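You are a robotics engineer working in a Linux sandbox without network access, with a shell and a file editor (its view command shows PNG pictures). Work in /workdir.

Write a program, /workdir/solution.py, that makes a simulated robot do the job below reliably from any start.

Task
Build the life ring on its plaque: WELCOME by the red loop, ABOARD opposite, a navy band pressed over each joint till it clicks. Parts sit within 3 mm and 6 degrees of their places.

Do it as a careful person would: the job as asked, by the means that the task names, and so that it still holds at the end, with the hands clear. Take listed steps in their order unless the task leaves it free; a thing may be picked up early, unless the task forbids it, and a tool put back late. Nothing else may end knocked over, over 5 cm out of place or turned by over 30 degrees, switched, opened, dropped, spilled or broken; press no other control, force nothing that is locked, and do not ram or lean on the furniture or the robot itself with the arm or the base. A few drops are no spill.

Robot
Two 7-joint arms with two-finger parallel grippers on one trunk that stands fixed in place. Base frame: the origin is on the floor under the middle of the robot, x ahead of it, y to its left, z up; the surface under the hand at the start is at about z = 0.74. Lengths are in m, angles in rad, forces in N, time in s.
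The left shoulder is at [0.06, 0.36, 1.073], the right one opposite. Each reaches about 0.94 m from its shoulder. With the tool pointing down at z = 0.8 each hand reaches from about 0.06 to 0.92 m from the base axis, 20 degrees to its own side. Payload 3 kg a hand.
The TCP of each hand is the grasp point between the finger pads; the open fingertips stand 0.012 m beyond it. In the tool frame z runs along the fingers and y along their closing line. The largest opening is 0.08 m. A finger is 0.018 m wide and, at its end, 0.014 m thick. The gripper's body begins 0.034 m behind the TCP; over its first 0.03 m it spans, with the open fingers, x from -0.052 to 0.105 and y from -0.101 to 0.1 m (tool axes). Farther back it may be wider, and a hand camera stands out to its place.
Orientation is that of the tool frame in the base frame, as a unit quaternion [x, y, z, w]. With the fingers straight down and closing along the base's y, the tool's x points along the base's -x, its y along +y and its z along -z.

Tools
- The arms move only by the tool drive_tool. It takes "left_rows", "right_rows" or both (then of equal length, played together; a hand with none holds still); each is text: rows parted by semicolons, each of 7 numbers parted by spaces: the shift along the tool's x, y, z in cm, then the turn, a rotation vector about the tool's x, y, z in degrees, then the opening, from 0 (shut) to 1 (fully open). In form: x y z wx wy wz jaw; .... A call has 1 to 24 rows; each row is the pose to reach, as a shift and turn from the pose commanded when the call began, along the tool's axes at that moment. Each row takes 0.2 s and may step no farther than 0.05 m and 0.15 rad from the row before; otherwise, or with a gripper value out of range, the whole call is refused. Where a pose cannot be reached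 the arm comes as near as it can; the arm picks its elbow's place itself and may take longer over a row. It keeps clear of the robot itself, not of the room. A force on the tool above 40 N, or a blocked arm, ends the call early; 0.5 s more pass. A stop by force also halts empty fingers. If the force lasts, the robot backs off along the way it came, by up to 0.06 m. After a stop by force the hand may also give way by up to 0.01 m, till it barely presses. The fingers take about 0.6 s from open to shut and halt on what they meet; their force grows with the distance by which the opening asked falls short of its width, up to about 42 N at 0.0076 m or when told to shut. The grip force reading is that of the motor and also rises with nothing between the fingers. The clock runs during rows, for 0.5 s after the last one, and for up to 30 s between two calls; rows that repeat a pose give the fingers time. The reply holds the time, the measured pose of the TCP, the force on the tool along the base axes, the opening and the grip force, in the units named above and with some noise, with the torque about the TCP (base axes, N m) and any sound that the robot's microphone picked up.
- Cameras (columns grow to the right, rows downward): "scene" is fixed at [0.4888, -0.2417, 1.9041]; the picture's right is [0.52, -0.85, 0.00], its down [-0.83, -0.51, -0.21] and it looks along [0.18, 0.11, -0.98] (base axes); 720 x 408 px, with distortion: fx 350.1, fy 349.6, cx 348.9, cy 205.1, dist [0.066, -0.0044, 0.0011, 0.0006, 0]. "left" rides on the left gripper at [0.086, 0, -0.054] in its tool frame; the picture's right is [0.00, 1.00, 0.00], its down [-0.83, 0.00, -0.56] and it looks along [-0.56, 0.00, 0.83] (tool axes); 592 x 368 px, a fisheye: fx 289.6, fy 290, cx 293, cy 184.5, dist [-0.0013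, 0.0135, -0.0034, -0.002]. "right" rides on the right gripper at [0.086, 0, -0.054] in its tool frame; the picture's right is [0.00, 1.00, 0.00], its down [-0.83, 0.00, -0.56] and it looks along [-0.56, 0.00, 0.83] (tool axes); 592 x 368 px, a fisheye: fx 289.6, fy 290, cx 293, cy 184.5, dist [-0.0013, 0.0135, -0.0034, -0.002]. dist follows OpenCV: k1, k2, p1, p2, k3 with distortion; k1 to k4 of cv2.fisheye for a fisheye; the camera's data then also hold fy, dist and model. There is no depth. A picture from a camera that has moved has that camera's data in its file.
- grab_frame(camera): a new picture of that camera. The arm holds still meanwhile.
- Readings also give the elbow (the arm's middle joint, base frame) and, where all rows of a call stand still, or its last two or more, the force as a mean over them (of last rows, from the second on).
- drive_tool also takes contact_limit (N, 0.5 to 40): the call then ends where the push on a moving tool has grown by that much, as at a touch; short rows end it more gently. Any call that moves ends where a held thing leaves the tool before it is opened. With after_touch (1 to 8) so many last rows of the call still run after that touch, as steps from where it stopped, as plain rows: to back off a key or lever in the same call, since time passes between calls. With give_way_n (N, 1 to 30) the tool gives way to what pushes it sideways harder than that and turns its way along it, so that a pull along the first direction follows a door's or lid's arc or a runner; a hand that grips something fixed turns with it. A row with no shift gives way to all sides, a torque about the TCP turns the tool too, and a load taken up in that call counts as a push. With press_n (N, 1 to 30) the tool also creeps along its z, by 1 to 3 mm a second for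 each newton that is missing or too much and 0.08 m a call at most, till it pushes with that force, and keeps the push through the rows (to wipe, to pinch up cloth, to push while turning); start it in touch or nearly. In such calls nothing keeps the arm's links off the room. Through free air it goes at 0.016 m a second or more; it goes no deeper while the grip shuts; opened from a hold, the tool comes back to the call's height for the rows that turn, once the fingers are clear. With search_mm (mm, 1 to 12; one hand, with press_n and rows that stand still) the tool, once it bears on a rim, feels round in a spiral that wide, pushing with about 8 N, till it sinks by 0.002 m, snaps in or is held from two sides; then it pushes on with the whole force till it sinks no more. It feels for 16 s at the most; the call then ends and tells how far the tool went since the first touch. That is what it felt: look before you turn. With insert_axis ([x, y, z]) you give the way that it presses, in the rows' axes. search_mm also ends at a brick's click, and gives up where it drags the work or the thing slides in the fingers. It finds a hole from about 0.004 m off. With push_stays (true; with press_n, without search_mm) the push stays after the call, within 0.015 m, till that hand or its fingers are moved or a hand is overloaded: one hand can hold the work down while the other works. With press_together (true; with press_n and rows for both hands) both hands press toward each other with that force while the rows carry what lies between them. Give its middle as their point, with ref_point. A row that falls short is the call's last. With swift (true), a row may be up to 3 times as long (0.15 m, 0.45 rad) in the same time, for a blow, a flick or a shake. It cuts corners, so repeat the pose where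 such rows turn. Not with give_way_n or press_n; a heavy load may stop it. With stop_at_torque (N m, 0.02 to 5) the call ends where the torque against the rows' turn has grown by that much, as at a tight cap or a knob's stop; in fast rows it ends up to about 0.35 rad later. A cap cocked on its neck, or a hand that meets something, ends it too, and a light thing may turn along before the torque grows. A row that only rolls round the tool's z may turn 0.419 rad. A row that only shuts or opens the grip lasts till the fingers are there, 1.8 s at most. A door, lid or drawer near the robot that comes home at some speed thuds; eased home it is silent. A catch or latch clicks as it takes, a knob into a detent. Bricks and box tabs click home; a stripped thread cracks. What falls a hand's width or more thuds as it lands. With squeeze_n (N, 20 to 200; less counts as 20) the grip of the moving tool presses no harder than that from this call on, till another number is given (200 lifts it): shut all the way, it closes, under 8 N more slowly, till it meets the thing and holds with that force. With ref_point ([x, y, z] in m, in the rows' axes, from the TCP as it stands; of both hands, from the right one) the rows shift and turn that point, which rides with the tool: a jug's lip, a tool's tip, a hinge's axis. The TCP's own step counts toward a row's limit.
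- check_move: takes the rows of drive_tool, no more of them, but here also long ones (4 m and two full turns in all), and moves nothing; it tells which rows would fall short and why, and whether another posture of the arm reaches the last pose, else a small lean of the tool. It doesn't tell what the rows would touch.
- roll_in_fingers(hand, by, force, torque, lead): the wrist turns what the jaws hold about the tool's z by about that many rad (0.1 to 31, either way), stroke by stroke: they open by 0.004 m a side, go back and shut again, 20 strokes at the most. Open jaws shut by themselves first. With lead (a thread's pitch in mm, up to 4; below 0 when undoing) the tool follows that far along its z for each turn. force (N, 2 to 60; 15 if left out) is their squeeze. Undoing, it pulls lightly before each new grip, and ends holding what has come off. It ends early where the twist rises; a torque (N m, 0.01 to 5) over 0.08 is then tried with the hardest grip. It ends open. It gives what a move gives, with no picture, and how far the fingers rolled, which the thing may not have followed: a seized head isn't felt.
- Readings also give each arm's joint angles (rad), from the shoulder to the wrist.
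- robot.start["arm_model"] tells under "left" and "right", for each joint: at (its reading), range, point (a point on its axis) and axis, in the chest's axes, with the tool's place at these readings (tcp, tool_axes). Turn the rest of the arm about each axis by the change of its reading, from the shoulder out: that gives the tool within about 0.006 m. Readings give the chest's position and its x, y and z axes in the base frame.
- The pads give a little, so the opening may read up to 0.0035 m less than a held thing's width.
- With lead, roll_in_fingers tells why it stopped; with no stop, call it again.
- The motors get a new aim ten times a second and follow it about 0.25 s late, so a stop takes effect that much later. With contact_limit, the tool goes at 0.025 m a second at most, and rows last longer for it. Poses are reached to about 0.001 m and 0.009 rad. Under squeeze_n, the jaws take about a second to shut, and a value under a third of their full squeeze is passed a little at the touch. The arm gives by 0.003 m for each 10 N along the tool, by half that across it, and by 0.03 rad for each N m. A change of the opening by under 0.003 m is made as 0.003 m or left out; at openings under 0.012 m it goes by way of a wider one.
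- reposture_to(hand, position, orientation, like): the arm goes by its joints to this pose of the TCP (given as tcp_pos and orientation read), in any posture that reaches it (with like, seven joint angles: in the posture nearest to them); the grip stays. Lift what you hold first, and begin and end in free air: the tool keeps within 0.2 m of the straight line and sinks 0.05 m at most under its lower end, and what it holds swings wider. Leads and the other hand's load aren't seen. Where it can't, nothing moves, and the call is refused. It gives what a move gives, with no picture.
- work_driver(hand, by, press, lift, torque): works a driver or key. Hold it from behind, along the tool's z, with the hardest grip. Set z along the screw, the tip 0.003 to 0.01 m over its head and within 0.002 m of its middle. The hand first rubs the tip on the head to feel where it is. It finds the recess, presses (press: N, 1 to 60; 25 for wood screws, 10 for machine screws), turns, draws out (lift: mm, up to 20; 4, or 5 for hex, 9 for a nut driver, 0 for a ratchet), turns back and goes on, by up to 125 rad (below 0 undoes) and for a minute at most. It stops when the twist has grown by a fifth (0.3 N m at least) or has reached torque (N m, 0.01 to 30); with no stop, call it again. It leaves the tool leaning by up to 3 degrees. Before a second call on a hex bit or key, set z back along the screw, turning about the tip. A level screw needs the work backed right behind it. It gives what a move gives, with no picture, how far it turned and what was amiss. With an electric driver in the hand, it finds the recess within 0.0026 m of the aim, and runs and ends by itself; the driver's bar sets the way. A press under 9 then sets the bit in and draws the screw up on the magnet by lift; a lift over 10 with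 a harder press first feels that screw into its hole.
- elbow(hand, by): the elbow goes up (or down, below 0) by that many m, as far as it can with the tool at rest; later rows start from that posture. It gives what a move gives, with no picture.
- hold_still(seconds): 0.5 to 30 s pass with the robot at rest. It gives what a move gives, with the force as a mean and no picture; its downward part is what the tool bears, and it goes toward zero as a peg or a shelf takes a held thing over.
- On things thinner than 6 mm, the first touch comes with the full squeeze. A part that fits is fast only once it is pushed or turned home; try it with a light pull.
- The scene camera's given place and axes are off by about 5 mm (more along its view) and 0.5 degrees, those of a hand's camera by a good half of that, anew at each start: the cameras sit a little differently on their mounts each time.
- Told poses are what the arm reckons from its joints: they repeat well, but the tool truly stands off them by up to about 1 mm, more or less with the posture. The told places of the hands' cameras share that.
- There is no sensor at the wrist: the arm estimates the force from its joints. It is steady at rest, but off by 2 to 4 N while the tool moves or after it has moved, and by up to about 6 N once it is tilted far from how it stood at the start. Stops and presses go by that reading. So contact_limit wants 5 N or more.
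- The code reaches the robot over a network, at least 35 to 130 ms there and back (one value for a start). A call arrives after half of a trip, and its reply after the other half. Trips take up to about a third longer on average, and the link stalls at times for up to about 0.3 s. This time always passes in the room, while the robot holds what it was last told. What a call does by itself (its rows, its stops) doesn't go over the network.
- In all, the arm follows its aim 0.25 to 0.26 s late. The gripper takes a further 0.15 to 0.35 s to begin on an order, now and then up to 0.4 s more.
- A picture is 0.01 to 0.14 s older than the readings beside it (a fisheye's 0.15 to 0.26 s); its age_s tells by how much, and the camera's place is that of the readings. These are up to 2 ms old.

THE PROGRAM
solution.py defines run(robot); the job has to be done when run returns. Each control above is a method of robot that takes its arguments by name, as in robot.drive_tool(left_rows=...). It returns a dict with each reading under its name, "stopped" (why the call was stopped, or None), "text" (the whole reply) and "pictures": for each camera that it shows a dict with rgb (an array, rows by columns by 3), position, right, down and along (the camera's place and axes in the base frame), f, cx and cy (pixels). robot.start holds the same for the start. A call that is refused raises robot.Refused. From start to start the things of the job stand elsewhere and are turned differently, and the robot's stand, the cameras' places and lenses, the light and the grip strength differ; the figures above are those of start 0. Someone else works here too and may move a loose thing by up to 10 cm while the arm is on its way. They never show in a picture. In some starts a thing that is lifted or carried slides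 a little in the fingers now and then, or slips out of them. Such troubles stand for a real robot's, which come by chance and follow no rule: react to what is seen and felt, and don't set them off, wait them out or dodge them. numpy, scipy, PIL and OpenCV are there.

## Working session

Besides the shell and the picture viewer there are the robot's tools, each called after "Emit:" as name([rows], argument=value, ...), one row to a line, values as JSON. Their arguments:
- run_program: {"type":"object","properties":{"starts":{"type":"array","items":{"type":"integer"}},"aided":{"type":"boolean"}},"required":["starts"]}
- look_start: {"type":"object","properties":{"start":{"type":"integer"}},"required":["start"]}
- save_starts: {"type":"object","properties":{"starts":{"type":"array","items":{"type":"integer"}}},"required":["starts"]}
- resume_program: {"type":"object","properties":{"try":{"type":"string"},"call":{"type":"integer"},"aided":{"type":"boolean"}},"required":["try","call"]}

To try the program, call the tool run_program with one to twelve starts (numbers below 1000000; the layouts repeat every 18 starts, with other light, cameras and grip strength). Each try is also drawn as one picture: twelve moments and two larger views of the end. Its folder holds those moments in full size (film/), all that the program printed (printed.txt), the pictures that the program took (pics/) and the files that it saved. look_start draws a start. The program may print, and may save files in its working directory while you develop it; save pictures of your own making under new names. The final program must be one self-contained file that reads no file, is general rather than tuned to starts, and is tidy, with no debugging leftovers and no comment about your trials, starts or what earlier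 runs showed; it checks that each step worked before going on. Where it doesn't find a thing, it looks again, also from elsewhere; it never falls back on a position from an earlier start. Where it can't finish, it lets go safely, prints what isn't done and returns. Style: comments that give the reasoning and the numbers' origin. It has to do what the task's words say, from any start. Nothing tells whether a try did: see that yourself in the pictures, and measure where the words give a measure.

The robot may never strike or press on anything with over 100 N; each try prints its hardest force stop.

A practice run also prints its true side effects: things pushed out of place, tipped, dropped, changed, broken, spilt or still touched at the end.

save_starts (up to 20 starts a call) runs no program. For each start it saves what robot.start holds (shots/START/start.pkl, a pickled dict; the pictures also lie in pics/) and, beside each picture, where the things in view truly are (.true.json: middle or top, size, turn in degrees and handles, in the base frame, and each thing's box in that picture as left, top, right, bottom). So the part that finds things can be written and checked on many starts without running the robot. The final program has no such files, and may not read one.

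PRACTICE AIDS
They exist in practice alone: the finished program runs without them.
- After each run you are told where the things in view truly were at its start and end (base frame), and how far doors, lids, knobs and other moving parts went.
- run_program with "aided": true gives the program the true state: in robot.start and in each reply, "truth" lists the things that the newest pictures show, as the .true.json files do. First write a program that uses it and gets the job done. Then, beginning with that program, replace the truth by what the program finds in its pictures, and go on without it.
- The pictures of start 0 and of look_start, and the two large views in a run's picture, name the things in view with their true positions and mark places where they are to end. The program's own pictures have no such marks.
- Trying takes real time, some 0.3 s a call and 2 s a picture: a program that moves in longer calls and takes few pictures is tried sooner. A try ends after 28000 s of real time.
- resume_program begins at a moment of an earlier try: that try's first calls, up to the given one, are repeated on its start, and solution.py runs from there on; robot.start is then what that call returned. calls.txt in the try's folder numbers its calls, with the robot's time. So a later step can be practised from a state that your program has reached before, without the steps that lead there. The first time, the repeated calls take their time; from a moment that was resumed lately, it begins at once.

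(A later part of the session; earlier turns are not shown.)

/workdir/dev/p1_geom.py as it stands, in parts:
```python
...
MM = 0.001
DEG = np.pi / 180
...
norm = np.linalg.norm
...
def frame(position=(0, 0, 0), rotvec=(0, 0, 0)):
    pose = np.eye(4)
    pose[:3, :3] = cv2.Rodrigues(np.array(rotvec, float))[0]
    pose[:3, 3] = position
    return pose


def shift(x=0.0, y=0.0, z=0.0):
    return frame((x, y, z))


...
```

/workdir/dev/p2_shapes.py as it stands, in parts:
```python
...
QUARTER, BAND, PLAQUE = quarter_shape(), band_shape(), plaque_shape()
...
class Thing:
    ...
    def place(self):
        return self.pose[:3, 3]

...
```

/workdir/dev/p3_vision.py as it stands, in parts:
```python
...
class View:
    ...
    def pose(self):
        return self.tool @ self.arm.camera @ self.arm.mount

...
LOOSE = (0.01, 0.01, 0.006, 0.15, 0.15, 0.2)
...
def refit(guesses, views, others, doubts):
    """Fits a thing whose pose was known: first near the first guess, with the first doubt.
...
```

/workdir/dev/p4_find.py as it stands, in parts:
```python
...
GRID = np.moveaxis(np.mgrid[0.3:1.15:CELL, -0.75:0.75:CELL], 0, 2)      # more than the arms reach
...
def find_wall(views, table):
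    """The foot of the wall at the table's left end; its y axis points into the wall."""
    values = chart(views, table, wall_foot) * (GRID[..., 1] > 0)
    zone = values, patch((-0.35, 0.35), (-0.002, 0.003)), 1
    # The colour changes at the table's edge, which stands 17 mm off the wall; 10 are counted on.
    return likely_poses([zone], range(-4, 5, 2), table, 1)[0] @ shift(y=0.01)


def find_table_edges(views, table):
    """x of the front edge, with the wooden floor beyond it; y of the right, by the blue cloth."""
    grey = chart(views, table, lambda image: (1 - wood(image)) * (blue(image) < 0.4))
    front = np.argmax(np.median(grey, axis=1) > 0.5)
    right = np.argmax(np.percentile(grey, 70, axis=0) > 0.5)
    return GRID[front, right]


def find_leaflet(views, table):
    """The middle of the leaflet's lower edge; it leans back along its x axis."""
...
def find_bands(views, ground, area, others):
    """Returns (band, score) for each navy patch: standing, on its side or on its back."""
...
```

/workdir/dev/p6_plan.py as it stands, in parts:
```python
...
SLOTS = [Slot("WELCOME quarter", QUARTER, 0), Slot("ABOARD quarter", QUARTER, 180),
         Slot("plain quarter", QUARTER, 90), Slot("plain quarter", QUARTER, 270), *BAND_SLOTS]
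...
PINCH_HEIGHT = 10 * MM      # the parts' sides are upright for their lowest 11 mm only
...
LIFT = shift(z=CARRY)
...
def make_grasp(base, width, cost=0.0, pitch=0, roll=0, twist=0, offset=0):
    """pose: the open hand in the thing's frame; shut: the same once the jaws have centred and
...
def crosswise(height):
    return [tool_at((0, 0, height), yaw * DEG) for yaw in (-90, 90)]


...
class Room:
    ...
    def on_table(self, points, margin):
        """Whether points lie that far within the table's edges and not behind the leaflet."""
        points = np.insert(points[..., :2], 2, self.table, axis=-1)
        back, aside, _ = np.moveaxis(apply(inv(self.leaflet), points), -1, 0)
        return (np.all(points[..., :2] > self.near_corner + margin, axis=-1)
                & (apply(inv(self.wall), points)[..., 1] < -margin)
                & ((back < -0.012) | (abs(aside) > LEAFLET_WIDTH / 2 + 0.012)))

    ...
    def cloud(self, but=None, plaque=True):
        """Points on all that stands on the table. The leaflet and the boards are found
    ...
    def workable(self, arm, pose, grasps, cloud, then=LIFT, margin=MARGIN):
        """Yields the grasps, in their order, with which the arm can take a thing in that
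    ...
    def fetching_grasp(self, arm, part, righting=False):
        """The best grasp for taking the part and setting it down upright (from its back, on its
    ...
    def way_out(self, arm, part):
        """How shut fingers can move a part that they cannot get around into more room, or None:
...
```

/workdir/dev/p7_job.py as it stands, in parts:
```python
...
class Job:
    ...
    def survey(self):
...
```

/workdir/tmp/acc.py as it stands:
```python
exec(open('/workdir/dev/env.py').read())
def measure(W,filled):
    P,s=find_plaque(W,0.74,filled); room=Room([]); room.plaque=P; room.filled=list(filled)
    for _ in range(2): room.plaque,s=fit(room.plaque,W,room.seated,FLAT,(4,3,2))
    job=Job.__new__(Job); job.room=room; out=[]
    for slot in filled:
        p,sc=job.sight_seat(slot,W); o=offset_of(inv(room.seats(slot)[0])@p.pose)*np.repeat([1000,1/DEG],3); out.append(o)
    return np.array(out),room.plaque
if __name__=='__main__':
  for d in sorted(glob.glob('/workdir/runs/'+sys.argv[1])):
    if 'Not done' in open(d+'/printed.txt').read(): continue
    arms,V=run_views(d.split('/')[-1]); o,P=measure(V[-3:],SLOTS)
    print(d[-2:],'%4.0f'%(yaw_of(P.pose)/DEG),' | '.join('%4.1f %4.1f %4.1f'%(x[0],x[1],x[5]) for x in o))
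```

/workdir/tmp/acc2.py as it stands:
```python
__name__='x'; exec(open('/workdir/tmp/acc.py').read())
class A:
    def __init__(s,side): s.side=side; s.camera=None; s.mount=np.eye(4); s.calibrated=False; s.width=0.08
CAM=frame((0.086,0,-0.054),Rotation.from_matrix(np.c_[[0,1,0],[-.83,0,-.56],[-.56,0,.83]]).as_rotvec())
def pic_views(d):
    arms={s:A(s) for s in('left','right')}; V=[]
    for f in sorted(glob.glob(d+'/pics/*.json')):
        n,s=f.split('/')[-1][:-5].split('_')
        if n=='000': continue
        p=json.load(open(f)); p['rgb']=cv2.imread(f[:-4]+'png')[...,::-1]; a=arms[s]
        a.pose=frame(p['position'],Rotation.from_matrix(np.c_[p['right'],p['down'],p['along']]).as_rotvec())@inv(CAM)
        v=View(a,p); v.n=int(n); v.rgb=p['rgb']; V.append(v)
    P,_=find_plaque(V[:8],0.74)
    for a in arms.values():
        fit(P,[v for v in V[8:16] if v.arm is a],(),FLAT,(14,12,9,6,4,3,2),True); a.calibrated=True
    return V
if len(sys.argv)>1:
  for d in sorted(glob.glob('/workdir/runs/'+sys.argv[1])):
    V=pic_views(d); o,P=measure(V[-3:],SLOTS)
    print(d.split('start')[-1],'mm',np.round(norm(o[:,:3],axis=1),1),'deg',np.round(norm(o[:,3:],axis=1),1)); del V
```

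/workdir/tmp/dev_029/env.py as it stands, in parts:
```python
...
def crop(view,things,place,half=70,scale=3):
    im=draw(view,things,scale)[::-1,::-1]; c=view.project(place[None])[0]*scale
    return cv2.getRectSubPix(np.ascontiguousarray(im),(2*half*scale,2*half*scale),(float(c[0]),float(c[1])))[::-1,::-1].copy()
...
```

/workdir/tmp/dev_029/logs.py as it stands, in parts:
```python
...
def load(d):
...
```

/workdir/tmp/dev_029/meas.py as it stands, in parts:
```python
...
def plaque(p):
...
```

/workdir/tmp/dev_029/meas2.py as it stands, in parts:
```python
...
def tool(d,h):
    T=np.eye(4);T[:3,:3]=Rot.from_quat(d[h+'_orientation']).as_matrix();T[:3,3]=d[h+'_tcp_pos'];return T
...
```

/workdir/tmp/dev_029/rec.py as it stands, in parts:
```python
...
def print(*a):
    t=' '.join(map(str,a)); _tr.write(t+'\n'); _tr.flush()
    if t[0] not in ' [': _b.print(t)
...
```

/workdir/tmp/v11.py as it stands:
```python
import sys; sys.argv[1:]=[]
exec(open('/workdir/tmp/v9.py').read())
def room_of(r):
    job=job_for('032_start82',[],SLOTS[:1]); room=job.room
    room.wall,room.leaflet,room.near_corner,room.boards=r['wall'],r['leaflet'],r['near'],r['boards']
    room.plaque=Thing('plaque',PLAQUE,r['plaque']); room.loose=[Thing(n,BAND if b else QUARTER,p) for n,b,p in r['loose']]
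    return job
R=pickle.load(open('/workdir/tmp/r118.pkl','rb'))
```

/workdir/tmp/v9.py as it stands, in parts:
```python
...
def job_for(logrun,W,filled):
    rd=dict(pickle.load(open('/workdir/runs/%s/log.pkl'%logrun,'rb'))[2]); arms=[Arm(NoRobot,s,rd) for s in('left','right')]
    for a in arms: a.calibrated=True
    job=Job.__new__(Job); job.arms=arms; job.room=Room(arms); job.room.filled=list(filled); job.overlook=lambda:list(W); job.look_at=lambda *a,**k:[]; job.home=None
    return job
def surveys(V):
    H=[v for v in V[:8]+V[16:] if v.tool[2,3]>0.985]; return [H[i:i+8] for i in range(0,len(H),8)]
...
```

View /workdir/tmp/a.png

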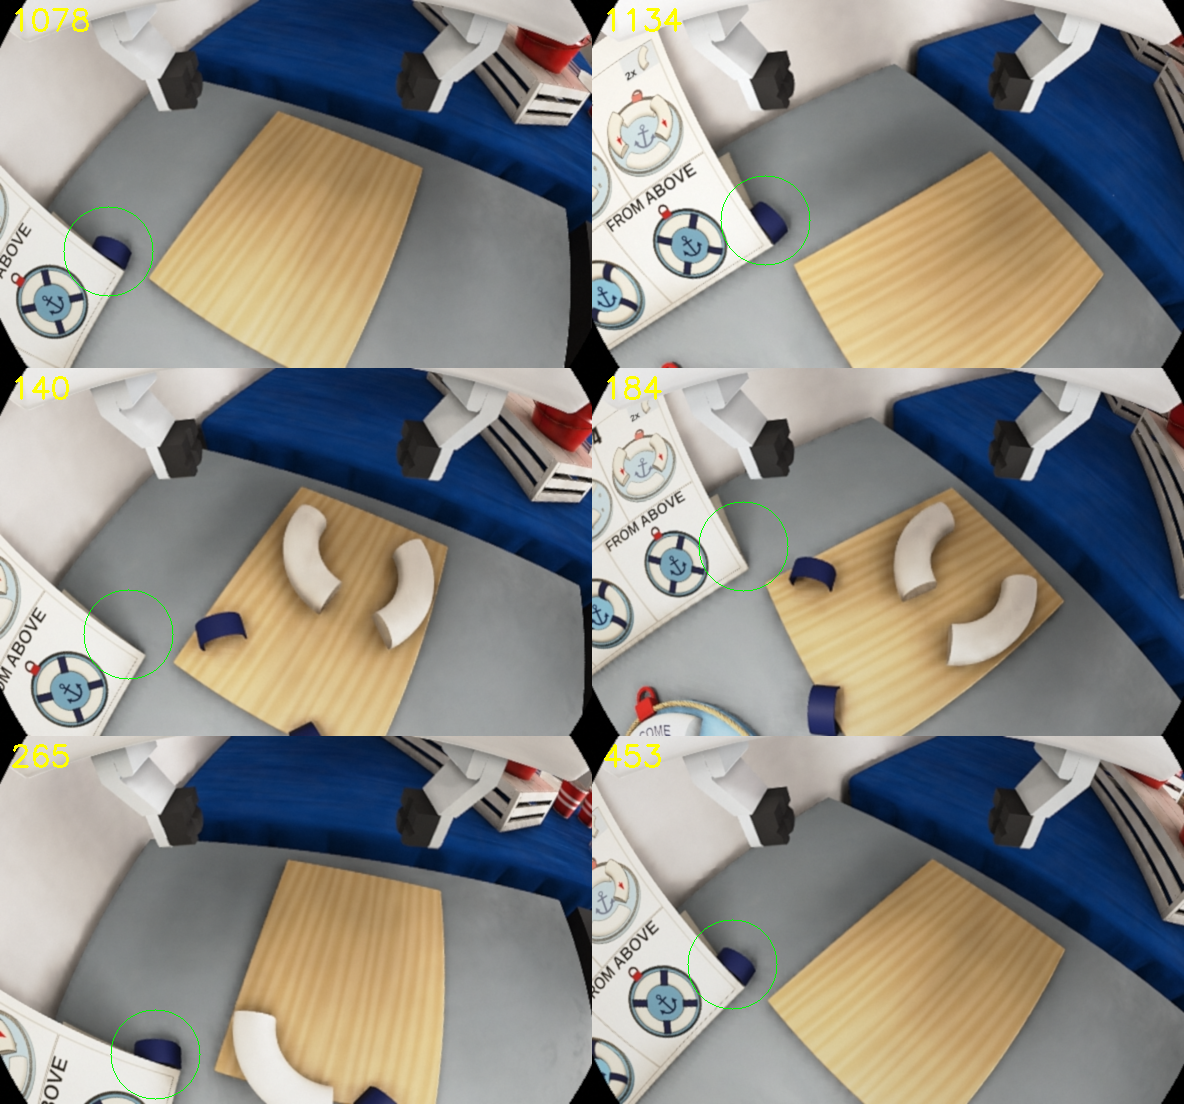

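```bash
cd /workdir && export OMP_NUM_THREADS=1 OPENBLAS_NUM_THREADS=1; sed -i "s|for f in sorted(glob.glob(d+'/pics/\*.json')):|for f in sorted(glob.glob(d+'/pics/*.json'),key=lambda f:int(f.split('/')[-1].split('_')[0])):|" tmp/acc2.py; cat > tmp/v20.py <<'EOF'
import sys; sys.argv[1:]=[]
exec(open('/workdir/tmp/v9.py').read())
V=pic_views('/workdir/runs/042_start146'); D={v.n:v for v in V}
S=surveys(V); print([W[0].n for W in S])
pl=np.array([0.842,-0.153,0.759]); F=[s for s in SLOTS if s.degrees!=225]
C=[v for v in V if v.n>500 and v.tool[0,3]>0.73 and v.tool[2,3]<0.985]; print([v.n for v in C])
for W in S[5:10]:
    job=job_for('032_start82',W,F); room=job.room
    room.wall,room.leaflet=find_wall(W,.74),find_leaflet(W,.74); room.near_corner=find_table_edges(W,.74)
    R=find_bands(W,.74,room.on_table(GRID,0.01),[])
    print(W[0].n,PP(room.leaflet),[(PP(p.pose),np.round(p.pose[:3,2],1),round(s,2),bool(room.on_table(p.place,0))) for p,s in R if norm(p.place[:2]-pl[:2])<0.06])
cv2.imwrite('/workdir/tmp/a.png',np.vstack([np.hstack([crop(v,[],pl,65,3) for v in C[i:i+3]]) for i in (0,3)])[...,::-1])
EOF
python3 tmp/v20.py | sed 's/np.float64//g'
```

```text
[4, 124, 168, 262, 438, 537, 575, 624, 669, 713, 750, 788, 839, 894, 944, 982, 1032, 1063, 1119]
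[649, 652, 694, 697, 775, 778, 813, 816, 833, 836, 919, 922, 925, 928, 969, 972, 1026, 1029, 1087, 1090, 1093, 1096, 1099, 1102]
537 [817.5, 67.5, 740.0] [0.0, 0.0, -0.0] [('[843.2, -150.4, 741.9] [-0.4, 8.2, 17.9]', array([ 0. , -0.1,  1. ]), (0.8), False), ('[843.3, -155.9, 742.4] [-1.5, 1.8, 6.6]', array([ 0., -0.,  1.]), (0.73), True), ('[843.2, -150.4, 741.9] [-0.4, 8.2, 17.9]', array([ 0. , -0.1,  1. ]), (0.8), False)]
575 [817.5, 65.0, 740.0] [0.0, 0.0, -0.0] [('[843.6, -155.7, 742.5] [-0.8, 0.9, 8.6]', array([ 0., -0.,  1.]), (0.69), False)]
624 [817.5, 65.0, 740.0] [0.0, 0.0, -0.0] [('[842.9, -156.1, 742.9] [-1.7, 1.9, 5.7]', array([ 0., -0.,  1.]), (0.68), False), ('[817.7, -168.6, 792.5] [-10.3, -9.6, -157.1]', array([-0.2,  0.1, -1. ]), (0.43), True), ('[843.2, -156.1, 742.7] [-1.5, 1.9, 5.8]', array([ 0., -0.,  1.]), (0.68), False)]
669 [817.5, 65.0, 740.0] [0.0, 0.0, -0.0] [('[842.8, -157.1, 743.1] [1.6, 0.0, -175.0]', array([0., 0., 1.]), (0.73), True), ('[841.8, -156.9, 744.1] [-1.7, 0.1, 5.4]', array([0., 0., 1.]), (0.7), False), ('[842.8, -157.1, 743.1] [1.6, 0.0, -175.0]', array([0., 0., 1.]), (0.73), True)]
713 [817.5, 67.5, 740.0] [0.0, 0.0, -0.0] [('[843.3, -155.5, 742.8] [0.7, -2.2, -172.4]', array([ 0., -0.,  1.]), (0.71), True), ('[823.5, -155.2, 788.8] [14.6, -6.3, -2.8]', array([-0.3, -0.1, -1. ]), (0.44), True), ('[842.7, -150.4, 742.4] [0.4, 7.9, 18.8]', array([ 0. , -0.1,  1. ]), (0.76), False)]
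```

View /workdir/tmp/a.png

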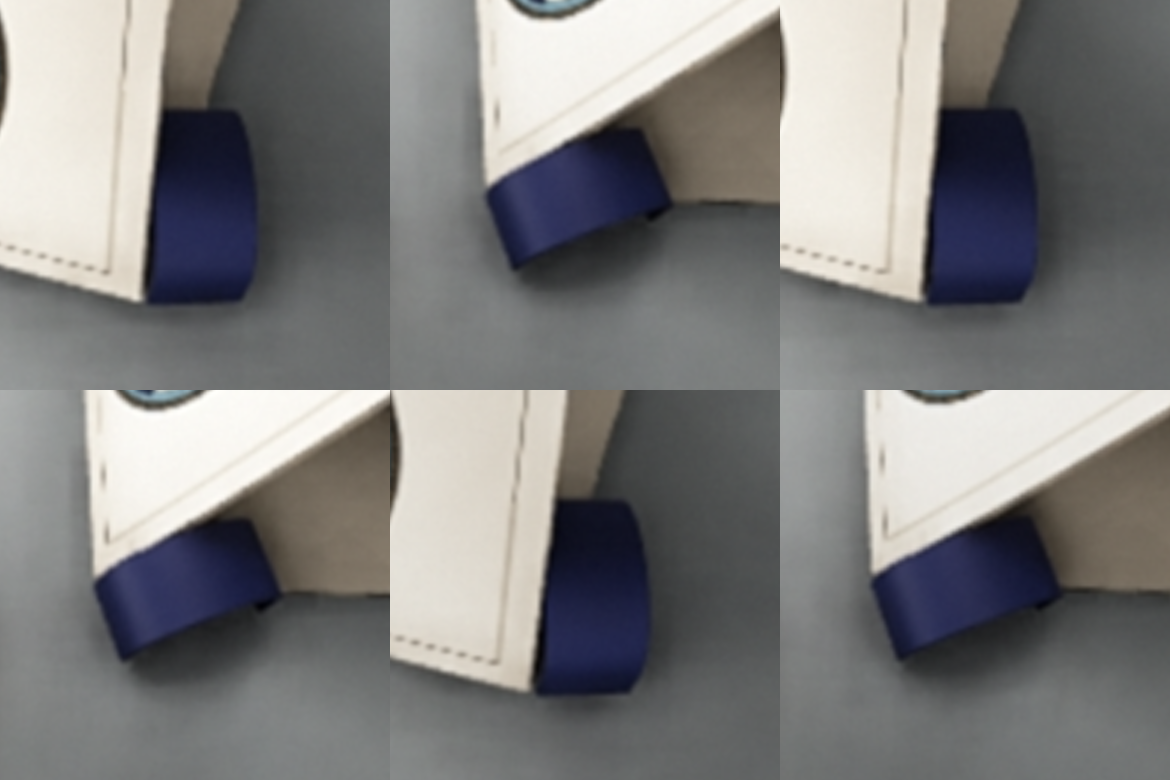

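```bash
cd /workdir && export OMP_NUM_THREADS=1 OPENBLAS_NUM_THREADS=1; cat > tmp/v21.py <<'EOF'
import sys; sys.argv[1:]=[]
exec(open('/workdir/tmp/v9.py').read())
V=pic_views('/workdir/runs/042_start146'); D={v.n:v for v in V}
W=surveys(V)[6]; F=[s for s in SLOTS if s.degrees!=225]
job=job_for('032_start82',W,F); room=job.room; job.survey()
b=Thing('band',BAND,frame((0.843,-0.153,0.742),(0,0,15*DEG)))
for vs in ([649,652],[649],[652],[694,697]):
    p,s=refit([b],[D[n] for n in vs],[],[LOOSE]); print(vs,PP(p.pose),round(s,2))
pickle.dump([dict(wall=room.wall,leaflet=room.leaflet,near=room.near_corner,boards=room.boards,plaque=room.plaque.pose,loose=[('band',True,p.pose)])],open('/workdir/tmp/r146.pkl','wb'))
EOF
python3 tmp/v21.py; cat > tmp/v22.py <<'EOF'
exec(open('/workdir/tmp/v11.py').read())
r=pickle.load(open('/workdir/tmp/r146.pkl','rb'))[0]
for dy in (0,-0.005,-0.01,-0.02,-0.03):
    job=room_of(r); self=job.room; self.filled=[s for s in SLOTS if s.degrees!=225]; arm=job.arms[1]; part=self.loose[0]; part.pose=shift(y=dy)@part.pose
    g=self.fetching_grasp(arm,part); w=self.way_out(arm,part)
    print(dy,'grasp',g and (round(g.cost,1),PP(part.pose@g.pose),np.round((part.pose@g.pose)[:3,2],2)),'way',w and (PP(part.pose@w[0].pose),np.round((part.pose@w[0].pose)[:3,2],2),np.round(w[2][:3,3],3),w[3]))
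EOF
python3 tmp/v22.py
```

```text
[649, 652] [843.0, -149.7, 742.4] [3.1, 10.4, 21.7] 0.75
[649] [840.4, -153.5, 746.3] [-3.0, 6.3, 12.1] 0.73
[652] [842.6, -150.5, 743.8] [1.1, 10.5, 21.9] 0.86
[694, 697] [842.9, -149.6, 742.3] [2.2, 10.8, 21.5] 0.74
0 grasp None way None
-0.005 grasp None way ('[877.8, -189.4, 765.9] [54.0, -0.0, -120.0]', array([ 0.4 ,  0.7 , -0.59]), array([-0.036,  0.021,  0.   ]), False)
-0.01 grasp None way ('[792.9, -173.0, 765.9] [54.0, 0.0, -90.0]', array([ 0.  ,  0.81, -0.59]), array([0.042, 0.   , 0.   ]), False)
-0.02 grasp (6.4, '[839.6, -167.5, 766.0] [20.8, 10.6, -72.2]', array([ 0.05,  0.4 , -0.92])) way ('[792.9, -173.0, 765.9] [54.0, 0.0, -90.0]', array([ 0.  ,  0.81, -0.59]), array([0.042, 0.   , 0.   ]), False)
-0.03 grasp (6.4, '[839.6, -177.5, 766.0] [20.8, 10.6, -72.2]', array([ 0.05,  0.4 , -0.92])) way ('[792.9, -183.0, 765.9] [54.0, 0.0, -90.0]', array([ 0.  ,  0.81, -0.59]), array([0.042, 0.   , 0.   ]), False)
```

```bash
cd /workdir && export OMP_NUM_THREADS=1 OPENBLAS_NUM_THREADS=1; cat > tmp/v22.py <<'EOF'
exec(open('/workdir/tmp/v11.py').read())
r=pickle.load(open('/workdir/tmp/r146.pkl','rb'))[0]
def more():
    for higher, aside, pitch, roll, twist in itertools.product((0, 1.5, 4), (0, -5, 5, -9, 9,-13,13), range(-50, 51, 10), (0, -9, 9),(0,-14,14,-28,28)):
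        for base in shift(y=aside * MM) @ crosswise(PINCH_HEIGHT + higher * MM):
            yield make_grasp(base, BAND.width, 0.3 * higher + abs(aside) / 4, pitch, roll,twist)._replace(true=(higher,aside,pitch,roll,twist))
G=sorted(more(),key=lambda g:g.cost)
for less in (0,0.003,0.005,0.01):
    LEAFLET_WIDTH=0.42-2*less
    job=room_of(r); self=job.room; self.filled=[s for s in SLOTS if s.degrees!=225]; arm=job.arms[1]; part=self.loose[0]
    g=self.fetching_grasp(arm,part); w=self.way_out(arm,part)
    print(less,'grasp',g and (round(g.cost,1),PP(part.pose@g.pose),np.round((part.pose@g.pose)[:3,2],2)),'way',w and (PP(part.pose@w[0].pose),np.round((part.pose@w[0].pose)[:3,2],2),np.round(w[2][:3,3],3),w[3]))
    for name,then in (('lift',LIFT),('out',shift(y=-0.03,z=0.02))):
        ok=[g for g,_ in self.workable(arm,part.pose,G,self.cloud(),then)]; print('   ',name,len(ok),[(round(g.cost,1),g.true) for g in ok[:5]])
EOF
python3 tmp/v22.py
```

```text
0 grasp None way None
    lift 6 [(9.4, (4, 5, 40, -9, 14)), (10.4, (4, 9, 40, -9, 14)), (11.4, (4, 5, 40, -9, 28)), (11.6, (1.5, 9, 40, -9, 28)), (12.4, (4, 9, 40, -9, 28))]
    out 6 [(9.4, (4, 5, 40, -9, 14)), (10.4, (4, 9, 40, -9, 14)), (11.4, (4, 5, 40, -9, 28)), (11.6, (1.5, 9, 40, -9, 28)), (12.4, (4, 9, 40, -9, 28))]
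0.003 grasp None way None
    lift 13 [(9.4, (4, 5, 40, -9, 14)), (10.1, (4, 0, 40, -9, 28)), (10.4, (4, 9, 40, -9, 14)), (10.6, (1.5, 5, 40, -9, 28)), (11.4, (4, -5, 40, -9, 28))]
    out 13 [(9.4, (4, 5, 40, -9, 14)), (10.1, (4, 0, 40, -9, 28)), (10.4, (4, 9, 40, -9, 14)), (10.6, (1.5, 5, 40, -9, 28)), (11.4, (4, -5, 40, -9, 28))]
0.005 grasp None way ('[877.8, -184.4, 765.9] [54.0, -0.0, -120.0]', array([ 0.4 ,  0.7 , -0.59]), array([-0.036,  0.021,  0.   ]), False)
    lift 13 [(9.4, (4, 5, 40, -9, 14)), (10.1, (4, 0, 40, -9, 28)), (10.4, (4, 9, 40, -9, 14)), (10.6, (1.5, 5, 40, -9, 28)), (11.4, (4, -5, 40, -9, 28))]
    out 13 [(9.4, (4, 5, 40, -9, 14)), (10.1, (4, 0, 40, -9, 28)), (10.4, (4, 9, 40, -9, 14)), (10.6, (1.5, 5, 40, -9, 28)), (11.4, (4, -5, 40, -9, 28))]
0.01 grasp None way ('[877.8, -184.4, 765.9] [54.0, -0.0, -120.0]', array([ 0.4 ,  0.7 , -0.59]), array([-0.036,  0.021,  0.   ]), False)
    lift 17 [(8.7, (4, 5, 30, -9, 14)), (9.4, (4, 5, 40, -9, 14)), (9.7, (4, 9, 30, -9, 14)), (10.1, (4, 0, 40, -9, 28)), (10.4, (4, 9, 40, -9, 14))]
    out 17 [(8.7, (4, 5, 30, -9, 14)), (9.4, (4, 5, 40, -9, 14)), (9.7, (4, 9, 30, -9, 14)), (10.1, (4, 0, 40, -9, 28)), (10.4, (4, 9, 40, -9, 14))]
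```

```bash
cd /workdir; ls dev tmp | head -150; wc -l dev/p*.py solution.py; cmp solution.py tmp/solution_042.py && echo same
```

```text
dev:
arm0.py
arm1.py
base0.py
build.sh
drop.py
ed.py
env.py
ex1.py
ex2.py
ex3.py
logs.py
meas.py
meas2.py
p0_doc.py
p1_geom.py
p2_shapes.py
p3_vision.py
p4_find.py
p5_arm.py
p6_plan.py
p7_job.py
rec.py
resume.py

tmp:
a.png
acc.py
acc2.py
acc3.py
b.png
c.png
calls.py
dev_029
dry.py
e.py
exp_push.py
exp_tail.py
exp_twist.py
grid.py
inka.pkl
inkb.pkl
last_good_final.py
m0.png
m1.png
m2.png
meas.pkl
meas2.pkl
mont.py
o1
o1.txt
o2
o2.txt
par.sh
pm.py
q.py
r118.pkl
r146.pkl
solution_028.py
solution_030.py
solution_032.py
solution_033.py
solution_035.py
solution_040.py
solution_042.py
t1.py
t2.py
t3.py
t4.py
t5.py
t6.py
t7.py
t7b.py
t8.py
t9.py
tr.sh
truth41.py
u1.py
u2.py
u3.py
u4.py
u5.py
u6.py
u7.py
u8.py
v1.py
v10.py
v11.py
v12.py
v13.py
v14.py
v15.py
v16.py
v17.py
v18.py
v19.py
v2.py
v20.py
v21.py
v22.py
v3.py
v4.py
v5.py
v6.py
v7.py
v8.py
v9.py
w.py
    15 dev/p0_doc.py
    86 dev/p1_geom.py
   186 dev/p2_shapes.py
   214 dev/p3_vision.py
   247 dev/p4_find.py
   197 dev/p5_arm.py
   463 dev/p6_plan.py
   555 dev/p7_job.py
  1963 solution.py
  3926 total
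same
```

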